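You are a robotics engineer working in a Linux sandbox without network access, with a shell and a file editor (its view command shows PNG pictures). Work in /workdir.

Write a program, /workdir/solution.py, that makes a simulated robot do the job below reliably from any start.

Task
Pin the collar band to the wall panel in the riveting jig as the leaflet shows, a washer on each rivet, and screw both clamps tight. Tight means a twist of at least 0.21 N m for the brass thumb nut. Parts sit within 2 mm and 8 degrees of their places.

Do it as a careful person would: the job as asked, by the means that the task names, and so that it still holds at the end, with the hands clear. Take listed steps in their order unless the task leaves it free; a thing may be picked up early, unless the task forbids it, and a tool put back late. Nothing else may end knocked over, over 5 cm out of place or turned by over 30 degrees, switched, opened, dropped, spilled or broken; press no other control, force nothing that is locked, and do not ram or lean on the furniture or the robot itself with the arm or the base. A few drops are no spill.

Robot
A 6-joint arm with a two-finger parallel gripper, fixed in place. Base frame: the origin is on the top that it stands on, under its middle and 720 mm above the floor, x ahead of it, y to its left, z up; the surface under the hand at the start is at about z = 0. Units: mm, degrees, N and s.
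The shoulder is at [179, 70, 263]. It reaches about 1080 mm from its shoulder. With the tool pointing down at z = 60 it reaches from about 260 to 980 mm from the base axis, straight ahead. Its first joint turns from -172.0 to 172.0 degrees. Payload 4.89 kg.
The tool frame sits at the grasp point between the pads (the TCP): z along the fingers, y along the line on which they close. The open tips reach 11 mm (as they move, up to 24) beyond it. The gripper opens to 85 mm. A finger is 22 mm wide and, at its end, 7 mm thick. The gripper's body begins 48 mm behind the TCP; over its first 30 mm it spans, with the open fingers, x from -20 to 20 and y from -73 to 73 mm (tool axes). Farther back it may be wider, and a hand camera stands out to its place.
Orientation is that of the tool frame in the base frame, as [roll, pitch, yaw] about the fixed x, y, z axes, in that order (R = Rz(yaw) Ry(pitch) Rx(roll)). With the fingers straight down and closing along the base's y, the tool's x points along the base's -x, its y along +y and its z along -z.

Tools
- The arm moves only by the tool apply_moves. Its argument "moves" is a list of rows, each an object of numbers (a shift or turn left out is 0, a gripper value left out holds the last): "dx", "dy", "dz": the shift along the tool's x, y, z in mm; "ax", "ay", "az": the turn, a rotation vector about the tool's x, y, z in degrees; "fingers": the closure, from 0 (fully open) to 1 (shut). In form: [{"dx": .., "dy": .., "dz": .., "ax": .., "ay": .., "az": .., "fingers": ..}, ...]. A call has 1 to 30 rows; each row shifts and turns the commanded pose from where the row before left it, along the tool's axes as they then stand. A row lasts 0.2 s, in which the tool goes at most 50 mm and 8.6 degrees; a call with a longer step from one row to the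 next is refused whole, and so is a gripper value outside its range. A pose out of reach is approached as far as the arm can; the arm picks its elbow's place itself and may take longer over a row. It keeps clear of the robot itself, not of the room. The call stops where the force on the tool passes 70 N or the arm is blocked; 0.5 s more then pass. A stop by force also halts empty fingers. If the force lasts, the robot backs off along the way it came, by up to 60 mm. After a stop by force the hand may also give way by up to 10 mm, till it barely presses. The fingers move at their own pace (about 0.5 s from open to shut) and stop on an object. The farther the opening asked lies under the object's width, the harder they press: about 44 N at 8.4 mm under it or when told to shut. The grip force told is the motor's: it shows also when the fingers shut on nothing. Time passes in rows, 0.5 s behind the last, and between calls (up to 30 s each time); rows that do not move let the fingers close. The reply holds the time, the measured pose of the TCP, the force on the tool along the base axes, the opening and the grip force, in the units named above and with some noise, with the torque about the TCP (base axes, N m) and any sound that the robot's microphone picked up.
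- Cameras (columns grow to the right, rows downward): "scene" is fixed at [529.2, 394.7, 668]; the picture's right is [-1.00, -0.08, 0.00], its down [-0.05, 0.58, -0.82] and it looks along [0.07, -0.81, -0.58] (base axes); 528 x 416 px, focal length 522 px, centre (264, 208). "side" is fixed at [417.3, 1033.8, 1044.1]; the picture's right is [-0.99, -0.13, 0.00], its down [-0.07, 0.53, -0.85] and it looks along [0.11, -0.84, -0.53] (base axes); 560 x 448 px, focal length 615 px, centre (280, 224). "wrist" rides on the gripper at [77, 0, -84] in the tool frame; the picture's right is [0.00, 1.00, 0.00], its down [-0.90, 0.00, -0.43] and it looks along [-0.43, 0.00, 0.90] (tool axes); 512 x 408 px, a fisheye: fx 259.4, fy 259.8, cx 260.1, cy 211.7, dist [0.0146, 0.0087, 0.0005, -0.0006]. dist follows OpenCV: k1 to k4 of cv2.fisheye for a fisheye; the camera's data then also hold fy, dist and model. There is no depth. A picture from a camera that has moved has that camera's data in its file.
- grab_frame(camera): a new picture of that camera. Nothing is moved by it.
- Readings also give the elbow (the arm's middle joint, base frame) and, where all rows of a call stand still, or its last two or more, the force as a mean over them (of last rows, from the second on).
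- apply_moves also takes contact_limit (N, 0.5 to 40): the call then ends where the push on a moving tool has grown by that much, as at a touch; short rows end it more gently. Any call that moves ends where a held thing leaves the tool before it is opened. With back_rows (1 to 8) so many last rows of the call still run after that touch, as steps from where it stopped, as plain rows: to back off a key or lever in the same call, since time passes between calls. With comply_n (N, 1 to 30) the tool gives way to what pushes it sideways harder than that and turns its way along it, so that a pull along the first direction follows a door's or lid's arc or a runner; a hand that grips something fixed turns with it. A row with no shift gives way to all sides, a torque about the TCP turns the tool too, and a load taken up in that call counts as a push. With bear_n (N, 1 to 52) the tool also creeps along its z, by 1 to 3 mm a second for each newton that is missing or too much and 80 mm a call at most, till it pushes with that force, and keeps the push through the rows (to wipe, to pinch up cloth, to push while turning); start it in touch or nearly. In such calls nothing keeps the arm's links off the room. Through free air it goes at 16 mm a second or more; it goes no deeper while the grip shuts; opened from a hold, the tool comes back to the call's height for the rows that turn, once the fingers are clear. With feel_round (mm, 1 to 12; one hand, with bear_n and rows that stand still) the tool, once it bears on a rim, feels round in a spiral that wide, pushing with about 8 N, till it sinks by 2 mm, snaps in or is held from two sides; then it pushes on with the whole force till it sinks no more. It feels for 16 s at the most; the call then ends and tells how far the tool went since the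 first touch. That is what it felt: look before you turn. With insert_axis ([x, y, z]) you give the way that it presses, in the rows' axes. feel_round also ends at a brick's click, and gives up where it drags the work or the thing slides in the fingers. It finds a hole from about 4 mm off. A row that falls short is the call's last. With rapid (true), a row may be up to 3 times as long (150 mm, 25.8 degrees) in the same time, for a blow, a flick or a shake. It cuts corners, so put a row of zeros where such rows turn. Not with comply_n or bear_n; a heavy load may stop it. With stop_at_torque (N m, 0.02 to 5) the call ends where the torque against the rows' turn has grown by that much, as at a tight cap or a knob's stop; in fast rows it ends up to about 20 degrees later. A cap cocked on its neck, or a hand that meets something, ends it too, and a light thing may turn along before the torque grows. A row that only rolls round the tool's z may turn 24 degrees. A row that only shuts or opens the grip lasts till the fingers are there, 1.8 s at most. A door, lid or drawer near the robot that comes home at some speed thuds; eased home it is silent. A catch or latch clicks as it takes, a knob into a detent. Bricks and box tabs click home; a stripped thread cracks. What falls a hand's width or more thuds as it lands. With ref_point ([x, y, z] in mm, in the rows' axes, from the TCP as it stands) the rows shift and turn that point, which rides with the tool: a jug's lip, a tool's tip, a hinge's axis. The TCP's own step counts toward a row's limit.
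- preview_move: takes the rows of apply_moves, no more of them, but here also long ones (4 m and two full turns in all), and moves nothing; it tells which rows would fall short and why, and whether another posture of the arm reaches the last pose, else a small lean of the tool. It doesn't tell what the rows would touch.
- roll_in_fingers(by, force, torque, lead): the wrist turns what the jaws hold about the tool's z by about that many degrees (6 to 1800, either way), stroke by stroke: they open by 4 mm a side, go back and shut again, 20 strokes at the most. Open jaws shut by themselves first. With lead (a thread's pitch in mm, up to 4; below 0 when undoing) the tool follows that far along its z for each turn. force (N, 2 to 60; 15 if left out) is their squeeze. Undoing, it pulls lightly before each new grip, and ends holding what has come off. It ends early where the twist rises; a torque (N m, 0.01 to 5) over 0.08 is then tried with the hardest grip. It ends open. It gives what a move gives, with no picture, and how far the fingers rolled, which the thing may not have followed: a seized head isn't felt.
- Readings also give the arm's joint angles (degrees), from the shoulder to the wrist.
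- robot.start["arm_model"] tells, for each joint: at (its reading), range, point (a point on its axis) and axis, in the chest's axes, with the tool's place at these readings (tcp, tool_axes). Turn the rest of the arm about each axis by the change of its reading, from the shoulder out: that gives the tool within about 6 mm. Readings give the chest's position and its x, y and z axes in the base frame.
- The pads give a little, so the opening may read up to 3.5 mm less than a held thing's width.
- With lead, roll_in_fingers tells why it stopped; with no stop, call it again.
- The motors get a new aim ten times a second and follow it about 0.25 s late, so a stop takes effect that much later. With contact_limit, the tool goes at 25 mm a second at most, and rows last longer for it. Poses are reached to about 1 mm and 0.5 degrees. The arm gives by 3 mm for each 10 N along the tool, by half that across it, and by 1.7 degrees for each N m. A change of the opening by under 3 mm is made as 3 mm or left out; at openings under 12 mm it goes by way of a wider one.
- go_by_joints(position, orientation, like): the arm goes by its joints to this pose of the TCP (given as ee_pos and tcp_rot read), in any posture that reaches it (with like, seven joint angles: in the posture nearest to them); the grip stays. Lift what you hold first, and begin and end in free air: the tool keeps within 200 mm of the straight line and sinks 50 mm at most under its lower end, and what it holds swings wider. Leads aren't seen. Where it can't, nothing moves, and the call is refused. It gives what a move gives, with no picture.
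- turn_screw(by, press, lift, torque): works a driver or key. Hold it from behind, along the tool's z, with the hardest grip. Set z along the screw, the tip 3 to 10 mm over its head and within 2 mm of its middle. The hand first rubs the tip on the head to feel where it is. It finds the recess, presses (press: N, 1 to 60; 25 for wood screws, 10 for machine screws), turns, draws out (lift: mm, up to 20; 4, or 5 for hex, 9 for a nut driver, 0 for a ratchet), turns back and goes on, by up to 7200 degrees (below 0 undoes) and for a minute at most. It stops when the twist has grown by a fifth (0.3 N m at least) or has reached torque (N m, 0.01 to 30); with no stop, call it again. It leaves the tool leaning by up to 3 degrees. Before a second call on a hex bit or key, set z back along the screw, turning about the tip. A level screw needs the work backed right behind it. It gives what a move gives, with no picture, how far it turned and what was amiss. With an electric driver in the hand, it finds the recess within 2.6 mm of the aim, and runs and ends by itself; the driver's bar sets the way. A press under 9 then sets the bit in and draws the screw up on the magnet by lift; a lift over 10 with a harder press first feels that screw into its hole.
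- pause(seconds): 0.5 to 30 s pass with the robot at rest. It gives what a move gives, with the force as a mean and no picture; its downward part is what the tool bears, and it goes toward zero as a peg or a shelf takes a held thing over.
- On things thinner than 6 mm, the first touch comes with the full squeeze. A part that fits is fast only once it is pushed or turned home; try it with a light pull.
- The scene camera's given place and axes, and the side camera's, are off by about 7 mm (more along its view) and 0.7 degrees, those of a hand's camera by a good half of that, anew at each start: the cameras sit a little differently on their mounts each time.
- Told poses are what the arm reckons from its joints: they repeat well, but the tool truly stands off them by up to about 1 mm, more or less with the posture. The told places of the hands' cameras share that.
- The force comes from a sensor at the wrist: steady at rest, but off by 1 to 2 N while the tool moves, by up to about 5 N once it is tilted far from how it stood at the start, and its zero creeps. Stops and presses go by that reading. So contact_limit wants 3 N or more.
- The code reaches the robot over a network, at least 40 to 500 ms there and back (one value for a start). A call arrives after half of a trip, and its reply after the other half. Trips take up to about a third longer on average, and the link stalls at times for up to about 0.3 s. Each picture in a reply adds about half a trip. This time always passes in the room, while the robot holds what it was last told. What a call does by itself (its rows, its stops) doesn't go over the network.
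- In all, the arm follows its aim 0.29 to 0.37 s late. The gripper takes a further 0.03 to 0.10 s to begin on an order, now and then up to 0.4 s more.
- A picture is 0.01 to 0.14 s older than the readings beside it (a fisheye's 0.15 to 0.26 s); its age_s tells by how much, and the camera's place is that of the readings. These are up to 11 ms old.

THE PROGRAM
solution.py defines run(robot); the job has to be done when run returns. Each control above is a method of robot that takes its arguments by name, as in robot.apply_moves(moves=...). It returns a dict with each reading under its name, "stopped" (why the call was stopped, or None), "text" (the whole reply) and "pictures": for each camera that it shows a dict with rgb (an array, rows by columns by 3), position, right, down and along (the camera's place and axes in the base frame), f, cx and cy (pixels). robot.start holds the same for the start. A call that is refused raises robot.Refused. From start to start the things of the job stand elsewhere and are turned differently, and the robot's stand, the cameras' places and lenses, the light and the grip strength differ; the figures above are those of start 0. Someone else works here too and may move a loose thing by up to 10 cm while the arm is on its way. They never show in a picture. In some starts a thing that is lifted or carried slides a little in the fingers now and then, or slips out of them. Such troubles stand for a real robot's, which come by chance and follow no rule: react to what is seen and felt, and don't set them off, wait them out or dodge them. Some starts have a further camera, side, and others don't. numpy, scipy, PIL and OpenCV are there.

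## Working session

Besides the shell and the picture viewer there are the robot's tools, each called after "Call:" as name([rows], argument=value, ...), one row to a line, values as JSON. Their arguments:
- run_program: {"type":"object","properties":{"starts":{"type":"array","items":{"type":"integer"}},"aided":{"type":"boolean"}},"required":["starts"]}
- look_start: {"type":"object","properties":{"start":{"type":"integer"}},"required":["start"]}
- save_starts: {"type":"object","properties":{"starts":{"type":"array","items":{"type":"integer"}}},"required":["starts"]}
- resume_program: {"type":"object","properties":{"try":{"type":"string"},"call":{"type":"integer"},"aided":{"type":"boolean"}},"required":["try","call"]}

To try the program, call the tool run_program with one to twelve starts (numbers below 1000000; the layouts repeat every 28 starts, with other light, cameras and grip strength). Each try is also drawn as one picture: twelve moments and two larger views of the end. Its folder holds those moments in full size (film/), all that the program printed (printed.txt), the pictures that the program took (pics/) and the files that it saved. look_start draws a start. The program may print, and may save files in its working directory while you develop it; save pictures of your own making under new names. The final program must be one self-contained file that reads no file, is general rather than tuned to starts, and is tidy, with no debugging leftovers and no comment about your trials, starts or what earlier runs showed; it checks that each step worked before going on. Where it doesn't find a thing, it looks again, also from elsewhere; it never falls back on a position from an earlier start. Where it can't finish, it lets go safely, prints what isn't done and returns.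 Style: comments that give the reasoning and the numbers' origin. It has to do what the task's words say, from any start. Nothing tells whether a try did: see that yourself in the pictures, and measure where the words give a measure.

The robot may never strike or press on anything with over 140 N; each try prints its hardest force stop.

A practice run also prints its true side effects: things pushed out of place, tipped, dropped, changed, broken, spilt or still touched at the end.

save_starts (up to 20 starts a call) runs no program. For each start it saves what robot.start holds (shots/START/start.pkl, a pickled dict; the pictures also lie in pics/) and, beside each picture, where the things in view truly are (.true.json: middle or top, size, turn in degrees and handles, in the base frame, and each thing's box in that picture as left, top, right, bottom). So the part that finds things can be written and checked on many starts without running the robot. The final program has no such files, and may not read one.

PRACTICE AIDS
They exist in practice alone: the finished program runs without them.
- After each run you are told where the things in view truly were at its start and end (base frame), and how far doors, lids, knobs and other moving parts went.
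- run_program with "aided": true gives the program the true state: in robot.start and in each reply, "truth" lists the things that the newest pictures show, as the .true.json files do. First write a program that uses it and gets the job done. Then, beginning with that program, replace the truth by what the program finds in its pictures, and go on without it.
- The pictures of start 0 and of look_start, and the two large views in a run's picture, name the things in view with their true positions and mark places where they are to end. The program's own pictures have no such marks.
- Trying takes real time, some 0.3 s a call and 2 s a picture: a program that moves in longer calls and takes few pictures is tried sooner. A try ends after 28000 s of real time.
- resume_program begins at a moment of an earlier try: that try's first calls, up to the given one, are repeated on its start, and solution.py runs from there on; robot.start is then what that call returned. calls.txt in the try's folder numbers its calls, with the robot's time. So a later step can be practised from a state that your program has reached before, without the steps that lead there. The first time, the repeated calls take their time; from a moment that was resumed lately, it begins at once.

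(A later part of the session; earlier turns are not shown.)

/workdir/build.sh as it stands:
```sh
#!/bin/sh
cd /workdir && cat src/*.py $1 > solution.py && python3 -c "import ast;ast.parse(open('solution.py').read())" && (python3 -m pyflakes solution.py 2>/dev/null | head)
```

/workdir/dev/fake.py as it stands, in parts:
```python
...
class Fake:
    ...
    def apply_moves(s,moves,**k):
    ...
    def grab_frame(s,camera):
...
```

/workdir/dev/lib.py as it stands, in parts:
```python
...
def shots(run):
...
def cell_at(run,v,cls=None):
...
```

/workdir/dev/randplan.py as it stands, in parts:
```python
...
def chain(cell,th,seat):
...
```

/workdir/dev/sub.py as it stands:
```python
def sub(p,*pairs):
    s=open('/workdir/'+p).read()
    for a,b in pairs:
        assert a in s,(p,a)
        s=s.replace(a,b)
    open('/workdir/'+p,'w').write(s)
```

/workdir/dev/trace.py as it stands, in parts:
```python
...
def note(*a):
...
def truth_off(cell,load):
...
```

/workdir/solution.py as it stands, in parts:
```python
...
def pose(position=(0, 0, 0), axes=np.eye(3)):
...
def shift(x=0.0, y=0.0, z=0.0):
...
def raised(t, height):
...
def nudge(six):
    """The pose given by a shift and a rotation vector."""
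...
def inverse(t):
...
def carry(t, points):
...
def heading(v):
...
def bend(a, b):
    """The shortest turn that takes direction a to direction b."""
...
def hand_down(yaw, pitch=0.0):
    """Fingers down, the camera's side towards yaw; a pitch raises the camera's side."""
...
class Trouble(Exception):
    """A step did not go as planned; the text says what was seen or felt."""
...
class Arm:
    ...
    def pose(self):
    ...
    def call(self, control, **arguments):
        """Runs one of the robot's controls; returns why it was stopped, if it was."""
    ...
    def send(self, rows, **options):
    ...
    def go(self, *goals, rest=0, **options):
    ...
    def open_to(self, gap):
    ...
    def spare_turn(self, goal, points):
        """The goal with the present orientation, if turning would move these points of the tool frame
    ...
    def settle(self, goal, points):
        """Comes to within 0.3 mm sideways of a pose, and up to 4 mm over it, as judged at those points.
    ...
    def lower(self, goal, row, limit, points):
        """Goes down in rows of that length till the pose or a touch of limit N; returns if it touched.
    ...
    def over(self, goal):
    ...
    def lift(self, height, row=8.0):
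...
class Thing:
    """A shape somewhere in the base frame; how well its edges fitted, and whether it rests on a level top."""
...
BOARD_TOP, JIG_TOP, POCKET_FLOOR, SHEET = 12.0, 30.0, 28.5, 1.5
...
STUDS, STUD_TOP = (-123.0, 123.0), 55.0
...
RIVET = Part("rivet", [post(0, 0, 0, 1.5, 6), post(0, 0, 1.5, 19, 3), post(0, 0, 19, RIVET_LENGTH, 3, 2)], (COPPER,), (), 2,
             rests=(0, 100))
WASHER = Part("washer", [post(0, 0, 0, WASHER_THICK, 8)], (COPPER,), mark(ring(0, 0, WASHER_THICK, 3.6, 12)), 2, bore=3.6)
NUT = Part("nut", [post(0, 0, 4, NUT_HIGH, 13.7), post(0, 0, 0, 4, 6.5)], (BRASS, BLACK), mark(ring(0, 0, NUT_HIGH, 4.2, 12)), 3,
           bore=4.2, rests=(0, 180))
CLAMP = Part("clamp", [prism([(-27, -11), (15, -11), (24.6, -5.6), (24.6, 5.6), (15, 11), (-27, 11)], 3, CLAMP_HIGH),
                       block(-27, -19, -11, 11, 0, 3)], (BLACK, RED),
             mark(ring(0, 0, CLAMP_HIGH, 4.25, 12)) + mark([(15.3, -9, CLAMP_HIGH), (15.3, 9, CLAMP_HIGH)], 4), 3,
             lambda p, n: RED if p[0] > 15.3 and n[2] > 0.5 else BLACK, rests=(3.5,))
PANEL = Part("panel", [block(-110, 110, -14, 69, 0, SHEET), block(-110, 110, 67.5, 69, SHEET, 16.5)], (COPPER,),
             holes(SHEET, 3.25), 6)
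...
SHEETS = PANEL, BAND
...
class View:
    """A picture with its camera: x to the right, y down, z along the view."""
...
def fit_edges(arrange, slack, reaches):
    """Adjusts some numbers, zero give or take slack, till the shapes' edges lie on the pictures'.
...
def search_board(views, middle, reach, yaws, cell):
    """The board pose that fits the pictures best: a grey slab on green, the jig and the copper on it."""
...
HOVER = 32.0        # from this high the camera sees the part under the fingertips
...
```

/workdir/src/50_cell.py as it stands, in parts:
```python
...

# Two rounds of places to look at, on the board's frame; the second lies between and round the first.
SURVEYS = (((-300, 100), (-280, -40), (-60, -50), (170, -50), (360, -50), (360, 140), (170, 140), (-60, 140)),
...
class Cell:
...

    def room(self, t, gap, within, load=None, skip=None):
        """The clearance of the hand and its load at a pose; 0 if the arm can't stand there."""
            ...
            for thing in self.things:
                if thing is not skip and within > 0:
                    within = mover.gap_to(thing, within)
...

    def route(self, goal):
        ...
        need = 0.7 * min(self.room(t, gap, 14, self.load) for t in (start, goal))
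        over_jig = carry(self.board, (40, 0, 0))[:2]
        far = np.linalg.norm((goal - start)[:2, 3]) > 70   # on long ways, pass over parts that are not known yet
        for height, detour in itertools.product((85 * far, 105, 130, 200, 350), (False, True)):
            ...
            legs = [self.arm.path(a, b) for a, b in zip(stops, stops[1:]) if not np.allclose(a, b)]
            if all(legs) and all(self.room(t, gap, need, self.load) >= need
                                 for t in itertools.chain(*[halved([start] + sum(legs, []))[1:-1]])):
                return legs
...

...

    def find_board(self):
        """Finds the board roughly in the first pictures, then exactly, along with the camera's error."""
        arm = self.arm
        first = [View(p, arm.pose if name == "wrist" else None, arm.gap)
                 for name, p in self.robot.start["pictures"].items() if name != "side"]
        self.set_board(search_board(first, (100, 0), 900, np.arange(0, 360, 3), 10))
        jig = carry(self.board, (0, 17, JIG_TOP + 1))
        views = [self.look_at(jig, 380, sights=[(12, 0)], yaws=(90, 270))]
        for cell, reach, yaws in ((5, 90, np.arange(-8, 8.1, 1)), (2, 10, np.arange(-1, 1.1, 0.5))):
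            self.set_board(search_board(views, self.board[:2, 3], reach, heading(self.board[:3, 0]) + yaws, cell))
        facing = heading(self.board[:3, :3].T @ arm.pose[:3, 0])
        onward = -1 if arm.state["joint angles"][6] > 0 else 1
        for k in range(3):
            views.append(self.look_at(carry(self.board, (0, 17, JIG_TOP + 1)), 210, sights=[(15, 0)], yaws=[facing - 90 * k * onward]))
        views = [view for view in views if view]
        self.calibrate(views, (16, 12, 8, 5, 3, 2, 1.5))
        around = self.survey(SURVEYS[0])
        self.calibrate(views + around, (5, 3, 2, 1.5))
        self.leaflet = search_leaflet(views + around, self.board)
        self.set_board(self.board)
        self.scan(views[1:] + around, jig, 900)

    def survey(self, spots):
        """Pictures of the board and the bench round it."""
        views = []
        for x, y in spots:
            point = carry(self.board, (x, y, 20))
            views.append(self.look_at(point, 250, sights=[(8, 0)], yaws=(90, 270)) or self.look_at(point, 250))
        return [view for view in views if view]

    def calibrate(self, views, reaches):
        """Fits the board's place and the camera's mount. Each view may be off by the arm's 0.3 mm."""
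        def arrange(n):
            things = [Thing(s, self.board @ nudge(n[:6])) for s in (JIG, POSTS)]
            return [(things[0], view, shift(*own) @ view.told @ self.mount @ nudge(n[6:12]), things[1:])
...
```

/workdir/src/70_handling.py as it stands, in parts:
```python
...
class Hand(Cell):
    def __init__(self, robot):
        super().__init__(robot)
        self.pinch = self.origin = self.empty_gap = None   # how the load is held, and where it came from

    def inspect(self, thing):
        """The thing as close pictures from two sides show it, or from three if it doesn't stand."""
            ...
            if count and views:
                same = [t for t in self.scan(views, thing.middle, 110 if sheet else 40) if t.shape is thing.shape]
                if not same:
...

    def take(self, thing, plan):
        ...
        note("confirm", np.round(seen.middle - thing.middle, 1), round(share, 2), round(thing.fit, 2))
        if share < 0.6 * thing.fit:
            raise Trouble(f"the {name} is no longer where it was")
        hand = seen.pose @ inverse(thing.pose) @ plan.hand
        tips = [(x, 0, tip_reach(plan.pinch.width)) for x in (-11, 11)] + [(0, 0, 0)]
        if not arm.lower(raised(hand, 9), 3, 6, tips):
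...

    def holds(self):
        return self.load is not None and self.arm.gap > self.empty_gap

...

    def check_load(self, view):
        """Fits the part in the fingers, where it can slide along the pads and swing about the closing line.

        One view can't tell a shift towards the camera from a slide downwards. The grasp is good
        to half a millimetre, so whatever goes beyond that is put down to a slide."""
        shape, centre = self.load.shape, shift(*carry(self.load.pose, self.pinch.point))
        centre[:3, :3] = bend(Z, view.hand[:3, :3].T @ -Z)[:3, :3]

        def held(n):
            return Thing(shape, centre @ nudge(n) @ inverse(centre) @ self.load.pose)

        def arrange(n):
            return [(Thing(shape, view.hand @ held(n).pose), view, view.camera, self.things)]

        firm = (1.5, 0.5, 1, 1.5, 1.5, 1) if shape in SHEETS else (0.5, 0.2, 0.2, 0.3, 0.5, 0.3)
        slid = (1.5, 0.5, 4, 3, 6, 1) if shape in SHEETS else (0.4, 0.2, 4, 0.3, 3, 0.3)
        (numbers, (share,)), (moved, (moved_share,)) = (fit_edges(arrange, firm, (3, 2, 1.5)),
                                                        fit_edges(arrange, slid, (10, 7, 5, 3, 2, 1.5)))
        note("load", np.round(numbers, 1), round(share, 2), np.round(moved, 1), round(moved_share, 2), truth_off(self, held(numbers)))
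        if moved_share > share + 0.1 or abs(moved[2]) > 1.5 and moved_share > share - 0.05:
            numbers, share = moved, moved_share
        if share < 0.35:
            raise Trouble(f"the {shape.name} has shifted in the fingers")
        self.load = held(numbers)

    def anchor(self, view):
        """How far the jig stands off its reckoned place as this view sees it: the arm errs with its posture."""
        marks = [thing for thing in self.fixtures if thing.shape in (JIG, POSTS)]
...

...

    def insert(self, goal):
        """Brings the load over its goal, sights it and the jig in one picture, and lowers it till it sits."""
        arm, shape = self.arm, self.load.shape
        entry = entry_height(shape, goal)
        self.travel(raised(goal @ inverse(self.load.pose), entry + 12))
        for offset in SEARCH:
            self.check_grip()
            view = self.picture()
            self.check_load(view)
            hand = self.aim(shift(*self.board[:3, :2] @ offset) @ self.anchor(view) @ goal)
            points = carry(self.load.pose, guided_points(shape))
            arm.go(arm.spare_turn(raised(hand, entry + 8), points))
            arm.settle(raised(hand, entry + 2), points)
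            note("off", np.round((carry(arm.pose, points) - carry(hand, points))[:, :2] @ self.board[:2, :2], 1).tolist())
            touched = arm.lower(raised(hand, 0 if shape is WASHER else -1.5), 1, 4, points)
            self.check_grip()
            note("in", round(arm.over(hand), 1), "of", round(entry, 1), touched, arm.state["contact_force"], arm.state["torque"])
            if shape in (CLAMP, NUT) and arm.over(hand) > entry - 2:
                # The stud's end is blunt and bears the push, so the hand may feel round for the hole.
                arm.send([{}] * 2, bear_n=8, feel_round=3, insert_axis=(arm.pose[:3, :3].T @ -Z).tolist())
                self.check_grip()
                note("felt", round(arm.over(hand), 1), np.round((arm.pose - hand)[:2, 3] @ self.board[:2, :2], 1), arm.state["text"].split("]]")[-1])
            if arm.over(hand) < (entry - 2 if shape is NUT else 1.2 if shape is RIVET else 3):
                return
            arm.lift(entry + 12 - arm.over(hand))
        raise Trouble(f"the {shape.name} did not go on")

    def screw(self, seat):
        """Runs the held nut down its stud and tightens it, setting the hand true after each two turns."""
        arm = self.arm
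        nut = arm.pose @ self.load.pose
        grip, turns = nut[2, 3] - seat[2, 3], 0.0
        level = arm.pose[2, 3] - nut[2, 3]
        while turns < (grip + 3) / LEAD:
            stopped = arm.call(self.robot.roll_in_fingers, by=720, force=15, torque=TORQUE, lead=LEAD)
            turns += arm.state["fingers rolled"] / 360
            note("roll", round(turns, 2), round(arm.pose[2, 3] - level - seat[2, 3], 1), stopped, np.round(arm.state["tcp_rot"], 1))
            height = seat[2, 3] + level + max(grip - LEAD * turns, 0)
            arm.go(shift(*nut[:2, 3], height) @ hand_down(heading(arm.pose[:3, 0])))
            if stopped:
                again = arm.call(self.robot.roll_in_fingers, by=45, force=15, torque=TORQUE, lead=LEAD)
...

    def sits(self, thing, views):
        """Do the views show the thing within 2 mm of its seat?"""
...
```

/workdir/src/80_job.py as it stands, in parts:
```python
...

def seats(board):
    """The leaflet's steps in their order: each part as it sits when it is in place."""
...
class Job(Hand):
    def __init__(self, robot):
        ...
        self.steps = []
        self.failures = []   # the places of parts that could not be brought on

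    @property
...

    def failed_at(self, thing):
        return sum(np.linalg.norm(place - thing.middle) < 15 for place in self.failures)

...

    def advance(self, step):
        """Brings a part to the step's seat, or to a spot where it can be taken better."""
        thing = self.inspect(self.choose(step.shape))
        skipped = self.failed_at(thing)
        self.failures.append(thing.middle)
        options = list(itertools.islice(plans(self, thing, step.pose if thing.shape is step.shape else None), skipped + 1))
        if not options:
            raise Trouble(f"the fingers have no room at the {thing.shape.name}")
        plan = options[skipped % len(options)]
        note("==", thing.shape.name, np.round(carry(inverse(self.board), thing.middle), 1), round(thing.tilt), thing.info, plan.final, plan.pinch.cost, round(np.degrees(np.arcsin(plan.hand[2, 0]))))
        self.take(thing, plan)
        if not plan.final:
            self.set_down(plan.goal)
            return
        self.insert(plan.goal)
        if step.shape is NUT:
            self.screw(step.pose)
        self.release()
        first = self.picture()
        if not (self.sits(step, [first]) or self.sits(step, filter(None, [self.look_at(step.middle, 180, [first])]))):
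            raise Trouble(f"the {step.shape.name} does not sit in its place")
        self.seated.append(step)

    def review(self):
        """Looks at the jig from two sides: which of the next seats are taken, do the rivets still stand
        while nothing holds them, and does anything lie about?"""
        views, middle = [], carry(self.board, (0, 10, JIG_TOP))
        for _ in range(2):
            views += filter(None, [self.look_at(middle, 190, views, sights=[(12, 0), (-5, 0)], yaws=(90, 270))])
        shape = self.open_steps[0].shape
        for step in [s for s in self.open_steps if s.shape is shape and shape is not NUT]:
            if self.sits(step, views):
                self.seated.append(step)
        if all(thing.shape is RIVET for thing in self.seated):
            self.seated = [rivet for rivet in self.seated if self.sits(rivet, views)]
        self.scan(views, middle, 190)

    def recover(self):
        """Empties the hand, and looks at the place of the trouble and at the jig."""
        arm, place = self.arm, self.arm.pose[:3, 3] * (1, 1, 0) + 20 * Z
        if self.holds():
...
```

```bash
cd /workdir && cat > tmp.py <<'E'
exec(open('dev/sub.py').read())
s=open('src/50_cell.py').read()
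a=s.index('    def find_board(self):');b=s.index('    def survey(self')
s=s[:a]+'''    def find_board(self):
        """Finds the board and the hand camera's error, then the leaflet and the loose parts."""
        pictures = self.robot.start["pictures"]
        for _ in range(3):
            views = self.measure_jig([View(pictures["scene"]), View(pictures["wrist"], self.arm.pose, self.arm.gap)])
            if views:
                break
            pictures = {name: self.robot.grab_frame(camera=name)["pictures"][name] for name in ("scene", "wrist")}
        else:
            raise Trouble("the jig is not to be seen")
        around = self.survey(SURVEYS[0])
        self.calibrate(views + around, (5, 3, 2, 1.5))
        self.leaflet = search_leaflet(views + around, self.board)
        self.set_board(self.board)
        self.scan(views[1:] + around, self.board[:3, 3], 900)

    def measure_jig(self, glimpses):
        """Finds the jig roughly in these views, then exactly from above and from three sides.

        Returns the new views, or None if its edges don't bear it out: a true fit has nine tenths of
        them, a false one a tenth."""
        self.set_board(search_board(glimpses, (100, 0), 900, np.arange(0, 360, 3), 10))
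        views = [self.look_at(carry(self.board, OVER_JIG), 380, sights=[(12, 0)], yaws=(90, 270))]
        if views[0] is None:
            return None
        for cell, reach, yaws in ((5, 90, np.arange(-8, 8.1, 1)), (2, 10, np.arange(-1, 1.1, 0.5))):
            self.set_board(search_board(views, self.board[:2, 3], reach, heading(self.board[:3, 0]) + yaws, cell))
        facing = heading(self.board[:3, :3].T @ self.arm.pose[:3, 0])
        onward = 90 if self.arm.state["joint angles"][6] > 0 else -90   # the way in which the last joint has room
        for k in range(3):
            views += filter(None, [self.look_at(carry(self.board, OVER_JIG), 210, sights=[(15, 0)], yaws=[facing + k * onward])])
        return views if np.mean(self.calibrate(views, (16, 12, 8, 5, 3, 2, 1.5))) > 0.6 else None

'''+s[b:]
s=s.replace('''# Two rounds of places''','''OVER_JIG = 0, 17, JIG_TOP + 1
# Two rounds of places''').replace('''        over_jig = carry(self.board, (40, 0, 0))[:2]
''','''        over_jig = carry(self.board, OVER_JIG)[:2]
''').replace('''            if all(legs) and all(self.room(t, gap, need, self.load) >= need
                                 for t in itertools.chain(*[halved([start] + sum(legs, []))[1:-1]])):''','''            if all(legs) and all(self.room(t, gap, need, self.load) >= need for t in halved(sum(legs, [start]))[1:-1]):''').replace("def room(self, t, gap, within, load=None, skip=None):","def room(self, t, gap, within, load=None):").replace("if thing is not skip and within > 0:","if within > 0:")
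open('src/50_cell.py','w').write(s)

s=open('src/70_handling.py').read()
a=s.index('    def check_load(self');b=s.index('    def anchor(self')
s=s[:a]+'''    def check_load(self, view):
        """Fits the part in the fingers, where its weight may have drawn it down.

        One view can't tell that from a shift towards the camera. The grasp is good to half a
        millimetre, so whatever goes beyond that is put down to a slide."""
        shape, centre = self.load.shape, shift(*carry(self.load.pose, self.pinch.point))
        centre[:3, :3] = bend(Z, view.hand[:3, :3].T @ -Z)[:3, :3]
        fits = []
        for slide in np.arange(5) * 1.7:
            def held(n):
                return Thing(shape, centre @ shift(z=slide) @ nudge(n) @ inverse(centre) @ self.load.pose)

            if shape in SHEETS:   # they are long and heavy, and may swing about the closing line as well
                slack, reaches = (1.5, 0.5, 1, 1.5, 3.5 if slide else 1.5, 1), (5, 4, 3, 2, 1.5) if slide else (3, 2, 1.5)
            else:
                slack, reaches = (0.3, 0.2, 0.8, 0.3, 0.5, 0.3) if slide else (0.5, 0.2, 0.2, 0.3, 0.5, 0.3), (3, 2, 1.5)
            numbers, (share,) = fit_edges(lambda n: [(Thing(shape, view.hand @ held(n).pose), view, view.camera, self.things)],
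                                          slack, reaches)
            fits.append((share - 0.08 * (slide > 0) - 0.15 * max(numbers[0] - 0.5, 0), held(numbers)))
            note("  slide", round(slide, 1), np.round(numbers, 1), round(share, 2)) if share < 0.5 or slide == 0 else 0
        merit, load = max(fits, key=lambda fit: fit[0])
        note("load", np.round(load.middle - self.load.middle, 1), round(merit, 2), truth_off(self, load))
        if merit < 0.22:
            raise Trouble(f"the {shape.name} has shifted in the fingers")
        self.load = load

'''+s[b:]
a=s.index('    def insert(self');b=s.index('    def sits(self')
s=s[:a]+'''    def insert(self, goal):
        """Brings the load over its goal, sights it and the jig in one picture, and lowers it till it sits."""
        arm, shape = self.arm, self.load.shape
        entry = entry_height(shape, goal)
        self.travel(raised(goal @ inverse(self.load.pose), entry + 12))
        for attempt, offset in enumerate(SEARCH):
            self.check_grip()
            view = self.picture()
            self.check_load(view)
            hand = self.aim(shift(*self.board[:3, :2] @ offset) @ self.anchor(view) @ goal)
            points = carry(self.load.pose, guided_points(shape))
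            arm.go(arm.spare_turn(raised(hand, entry + 8), points))
            arm.settle(raised(hand, entry + 2), points)
            note("off", np.round((carry(arm.pose, points) - carry(hand, points))[:, :2] @ self.board[:2, :2], 1).tolist())
            arm.lower(raised(hand, 0 if shape is WASHER else -1.5), 1, 4, points)
            self.check_grip()
            note("in", round(arm.over(hand), 1), "of", round(entry, 1), bool(arm.state["stopped"]), arm.state["contact_force"])
            sank = False
            if shape in (CLAMP, NUT) and arm.over(hand) > entry - 2:
                # The stud's end is blunt and bears the push, so the hand may feel round for the hole.
                sank = "sank" in (arm.send([{}] * 2, bear_n=8, feel_round=3, insert_axis=(-arm.pose[2, :3]).tolist()) or "")
                if shape is CLAMP and sank:
                    arm.lower(pose(arm.pose[:3, 3] - Z * (arm.over(hand) + 1.5), arm.pose[:3, :3]), 1, 6, points)
                self.check_grip()
                note("felt", round(arm.over(hand), 1), np.round((arm.pose - hand)[:2, 3] @ self.board[:2, :2], 1), arm.state["stopped"])
            # A part that has slid down unseen touches early. A pocket is no deeper than such a slide,
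            # so a rivet that touches early again and again is taken to be in it.
            early = {NUT: entry - 2, RIVET: 1.2 * (attempt + 1), WASHER: 4}.get(shape, 5)
            if arm.over(hand) < early or shape is NUT and sank:
                return
            arm.lift(entry + 12 - arm.over(hand))
        raise Trouble(f"the {shape.name} did not go on")

    def roll(self, degrees, **options):
        """Turns the nut in the fingers; returns the turns made and whether the twist ended it."""
        stopped = self.arm.call(self.robot.roll_in_fingers, by=degrees, force=15, lead=np.sign(degrees) * LEAD, **options)
        note("roll", self.arm.state["fingers rolled"], round(self.arm.pose[2, 3], 1), stopped, np.round(self.arm.state["tcp_rot"], 1))
        return abs(self.arm.state["fingers rolled"]) / 360, "twist" in (stopped or "")

    def screw(self, seat):
        """Runs the held nut down its stud and tightens it, setting the hand true after each two turns.

        It is tight if the torque is reached twice, after as many turns as the thread is long. Else
        it is screwed off again."""
        arm = self.arm
        nut = arm.pose @ self.load.pose
        thread, turns = STUD_TOP - NUT_ENTRY - seat[2, 3], 0.0
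        level = seat[2, 3] + arm.pose[2, 3] - nut[2, 3]
        for _ in range(6):
            rolled, tight = self.roll(720, torque=TORQUE)
            turns += rolled
            arm.go(shift(*nut[:2, 3], level + max(nut[2, 3] - seat[2, 3] - LEAD * turns, 0)) @ hand_down(heading(arm.pose[:3, 0])))
            if tight and self.roll(45, torque=TORQUE)[1]:
                if LEAD * turns > thread - 2:
                    return
                break
        self.roll(-min(360 * turns + 360, 1800), torque=2 * TORQUE)
        arm.open_to(0)
        raise Trouble("the nut did not run down its stud")

'''+s[b:]
open('src/70_handling.py','w').write(s)
sub('src/70_handling.py',
("thing.middle, 110 if sheet else 40)","thing.middle, 80 if sheet else 40)"),
("        return self.load is not None and self.arm.gap > self.empty_gap","        return self.load is not None and self.empty_gap < self.arm.gap < self.pinch.width + 2"),
("        self.pinch = self.origin = self.empty_gap = None   # how the load is held, and where it came from\n",
 "        self.pinch = self.origin = self.empty_gap = None   # how the load is held, and where it came from\n        self.touched = False   # whether the present try may have moved anything\n"),
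("        if share < 0.6 * thing.fit:","        if share < 0.55 * thing.fit:"),
("        hand = seen.pose @ inverse(thing.pose) @ plan.hand\n","        hand, self.touched = seen.pose @ inverse(thing.pose) @ plan.hand, True\n"))

s=open('src/80_job.py').read()
a=s.index('    def advance(self')
s=s[:a]+'''    def advance(self, step):
        """Brings a part to the step's seat, or to a spot where it can be taken better."""
        thing = self.choose(step.shape)
        self.focus, self.touched = thing.middle, False
        skipped = self.tried_at(thing)
        self.tried.append(thing.middle)
        thing = self.inspect(thing)
        options = list(itertools.islice(plans(self, thing, step.pose if thing.shape is step.shape else None), skipped + 1))
        if not options:
            raise Trouble(f"the fingers have no room at the {thing.shape.name}")
        plan = options[skipped % len(options)]
        note("==", thing.shape.name, np.round(carry(inverse(self.board), thing.middle), 1), round(thing.tilt), thing.info, plan.final, plan.pinch.cost, round(np.degrees(np.arcsin(plan.hand[2, 0]))))
        self.take(thing, plan)
        if not plan.final:
            self.set_down(plan.goal)
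            return
        self.insert(plan.goal)
        if step.shape is NUT:
            self.screw(step.pose)
        self.release()
        first = self.picture()
        if not (self.sits(step, [first]) or self.sits(step, filter(None, [self.look_at(step.middle, 180, [first])]))):
            raise Trouble(f"the {step.shape.name} does not sit in its place")
        self.seated.append(step)

    def two_views(self, point, distance, **options):
        views = []
        for _ in range(2):
            views += filter(None, [self.look_at(point, distance, views, **options)])
        return views

    def review(self):
        """Looks at the jig from two sides. Which of the next seats are taken, are the rivets and washers
        that lie open still there, and does anything lie about?"""
        middle = carry(self.board, OVER_JIG)
        views = self.two_views(middle, 190, sights=[(12, 0), (-5, 0)], yaws=(90, 270))
        for step in [s for s in self.open_steps if s.shape is self.open_steps[0].shape and s.shape is not NUT]:
            if self.sits(step, views):
                self.seated.append(step)
        topmost = RIVET if all(thing.shape is RIVET for thing in self.seated) else WASHER
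        for step in [s for s in self.seated if s.shape is topmost]:
            if not (self.sits(step, views) or self.sits(step, self.two_views(step.middle, 170))):
                self.seated.remove(step)
        self.scan(views, middle, 190)

    def let_go(self):
        """Puts back what the hand holds, and lifts it clear."""
        if self.holds():
            self.arm.lift(HOVER)
            self.set_down(self.origin)
        elif self.load or self.arm.pose[2, 3] < 90:
            self.load = None
            self.arm.open_to(min(max(self.arm.gap + 6, 13), 85))
            self.arm.lift(HOVER)

    def recover(self):
        """Empties the hand and looks round the part that gave trouble; if that was touched, at the jig too."""
        self.let_go()
        self.scan(self.two_views(self.focus, 230, sights=[(8, 0)]), self.focus, 150)
        if self.touched:
            self.review()

    def assemble(self):
        self.find_board()
        self.steps, self.focus = seats(self.board), carry(self.board, OVER_JIG)
        tries, shaken = collections.Counter(), False
        while self.open_steps:
            step = self.open_steps[0]
            tries[step] += 1
            if tries[step] > TRIES:
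                raise Trouble(f"{TRIES} tries did not bring a {step.shape.name} to its place")
            try:
                if shaken:
                    self.recover()
                    shaken = False
                if step is self.open_steps[0]:
                    self.advance(step)
                if not self.open_steps or step.shape is RIVET and self.open_steps[0].shape is PANEL:
                    self.review()
            except Trouble as trouble:
                note("TROUBLE", trouble)
                shaken = True


def run(robot):
    job = Job(robot)
    try:
        job.assemble()
    except Trouble as trouble:
        print("Stopped:", trouble)
        print("Not in place:", ", ".join(step.shape.name for step in job.open_steps) or "all parts")
        try:
            job.let_go()
        except Trouble as trouble:
            print("The hand could not get clear:", trouble)
            robot.apply_moves(moves=[{"fingers": 0.5}])
'''
s=s.replace('''        self.failures = []   # the places of parts that could not be brought on
''','''        self.focus = None   # the place of the part that is being worked on
        self.tried = []     # the places of all earlier ones: a part that is still there is tried later, or otherwise
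''').replace("failed_at","tried_at").replace("for place in self.failures","for place in self.tried").replace('''def seats(board):''','''TRIES = 14   # for one part; a lying one takes up to three without any mishap


def seats(board):''')
open('src/80_job.py','w').write(s)
E
python3 tmp.py && ./build.sh dev/trace.py && python3 -m pyflakes solution.py 2>&1 | head; sed -n 1,45p src/80_job.py
```

```text
python3.13: No module named pyflakes
# ---------------------------------------------------------------------------
# The job
# ---------------------------------------------------------------------------

TRIES = 14   # for one part; a lying one takes up to three without any mishap


def seats(board):
    """The leaflet's steps in their order: each part as it sits when it is in place."""
    return ([Thing(RIVET, board @ shift(x, 0, POCKET_FLOOR)) for x in POCKETS]
            + [Thing(PANEL, board @ shift(z=JIG_TOP)), Thing(BAND, board @ shift(z=JIG_TOP + SHEET))]
            + [Thing(WASHER, board @ shift(x, 0, JIG_TOP + 2 * SHEET)) for x in POCKETS]
            + [Thing(CLAMP, board @ shift(x, 0, JIG_TOP) @ turn(Z * heading((-x, 0)))) for x in STUDS]
            + [Thing(NUT, board @ shift(x, 0, JIG_TOP + CLAMP_HIGH)) for x in STUDS])


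class Job(Hand):
    def __init__(self, robot):
        super().__init__(robot)
        self.steps = []
        self.focus = None   # the place of the part that is being worked on
        self.tried = []     # the places of all earlier ones: a part that is still there is tried later, or otherwise

    @property
    def open_steps(self):
        return [step for step in self.steps if step not in self.seated]

    def on_jig(self, thing):
        return inside(carry(inverse(self.board) @ thing.pose, thing.shape.edge)[:, :2], (JIG.box[0][:2], JIG.box[1][:2]), 0).any()

    def tried_at(self, thing):
        return sum(np.linalg.norm(place - thing.middle) < 15 for place in self.tried)

    def choose(self, shape):
        """The part to take next: whatever lies in the way on the jig, else the likeliest of that shape."""
        for look in range(3):
            wanted = [t for t in self.loose if t.shape is shape or self.on_jig(t)]
            if wanted:
                return max(wanted, key=lambda t: 3 * self.on_jig(t) + t.fit + t.rests - t.tilt / 100 - self.tried_at(t))
            note("survey", look)
            self.scan(self.survey(SURVEYS[1 - look % 2]), self.board[:3, 3], 900)
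        raise Trouble(f"no loose {shape.name} is to be seen")
```

```bash
cd /workdir && cat > tmp.py <<'E'
exec(open('dev/sub.py').read())
sub('src/80_job.py',
('''        if step.shape is NUT:
            self.screw(step.pose)
        self.release()
        first = self.picture()
        if not (self.sits(step, [first]) or self.sits(step, filter(None, [self.look_at(step.middle, 180, [first])]))):
            raise Trouble(f"the {step.shape.name} does not sit in its place")
        self.seated.append(step)
''','''        if step.shape is NUT:
            self.screw(step.pose)   # its turns and its torque show that it sits
        self.release()
        if step.shape is not NUT and not self.is_there(step, [self.picture()]):
            raise Trouble(f"the {step.shape.name} does not sit in its place")
        self.seated.append(step)

    def is_there(self, step, views):
        """Do these views show the part in its seat, or else two closer ones?"""
        return self.sits(step, views) or self.sits(step, self.two_views(step.middle, 170))
'''),
('''            if not (self.sits(step, views) or self.sits(step, self.two_views(step.middle, 170))):
''','''            if not self.is_there(step, views):
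'''),
('''if that was touched, at the jig too."""''','''if that may have changed the jig, at that too."""'''),
('''        if self.touched:
            self.review()''','''        if self.touched or np.linalg.norm(self.focus - carry(self.board, OVER_JIG)) < 130:
            self.review()'''),
("                if step is self.open_steps[0]:","                if step in self.open_steps[:1]:"),
("[s for s in self.open_steps if s.shape is self.open_steps[0].shape and s.shape is not NUT]","[s for s in self.open_steps if s.shape is self.open_steps[0].shape is not NUT]"))
E
python3 tmp.py && ./build.sh dev/trace.py && cat > dev/smoke.py <<'E'
exec(open('dev/lib.py').read())
import time
def note(*a): print('  ',*a) if a[0] in('load','roll','in') else 0
run='015_start28';V=shots(run)
done=set()
for i,v in enumerate(V):
    if v and v.name=='insert' and v.load.shape not in done:
        done.add(v.load.shape);c=cell_at(run,v);c.steps=seats(c.board)
        c.seated=[s for s in c.steps if any(np.allclose(s.pose,t.pose) for t in v.seated)]
        c.pinch=min(PINCHES[v.load.shape],key=lambda p:np.linalg.norm(carry(c.load.pose,p.point)[:2])+0.01*p.cost);c.empty_gap=v.gap-.4
        c.picture=lambda:v;f=c.robot;f.st['finger_gap']=v.gap;f.st['stopped']=None;step=c.open_steps[0]
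        n=[0]
        def roll(by,**k):
            n[0]+=1;f.st=dict(f.st,**{'fingers rolled':by if n[0]<4 else 5,'stopped':None if n[0]<4 else 'twist'});return f.st
        f.roll_in_fingers=roll
        goal=v.hand@v.load.pose;goal=raised(goal,step.pose[2,3]-goal[2,3]+WASHER_DROP*(step.shape is WASHER))
        print(step.shape.name);t=time.time();c.insert(goal)
        if step.shape is NUT: c.screw(step.pose)
        c.release();c.focus=step.middle;c.touched=True
        if step.shape in(RIVET,NUT): c.recover()
        print(round(time.time()-t,1),len(c.seated))
c=cell_at(run,V[13]);it=iter(V[1:13]);c.picture=lambda:next(it);c.mount=np.eye(4);c.loose=[];c.arm.state=c.robot.start;c.robot.T=c.robot.T0.copy();c.leaflet=shift(-45,190)
c.robot.start['pictures']['wrist']
c.find_board();print(c.leaflet[:3,3],[t.shape.name for t in c.loose])
E
python3 dev/smoke.py 2>&1 | tail -32
```

```text
rivet
   load [-0.1  0.1 -0. ] 0.75 
   in -1.5 of 2.4 False [0.0, 0.0, 0.0]
4.5 0
rivet
   load [-0.4  0.3  0.9] 0.9 
   in -1.3 of 21.0 False [0.0, 0.0, 0.0]
11.4 0
rivet
   load [-0.   0.1  0.1] 0.72 
   in -1.5 of 21.0 False [0.0, 0.0, 0.0]
11.5 1
rivet
   load [0.5 0.1 0. ] 0.58 
   in 0.0 of 21.0 False [0.0, 0.0, 0.0]
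14.4 6
rivet
   load [-0.4  0.  -0. ] 0.6 
   in -1.5 of 24.4 False [0.0, 0.0, 0.0]
7.0 4
rivet
   load [-0.4 -0.1 -0. ] 0.88 
   in -1.5 of 27.4 False [0.0, 0.0, 0.0]
8.4 7
[-68. 212.   0.] ['panel', 'band', 'nut', 'clamp', 'washer', 'rivet', 'nut', 'washer', 'rivet', 'rivet', 'washer', 'rivet', 'rivet', 'clamp', 'washer', 'washer']
```

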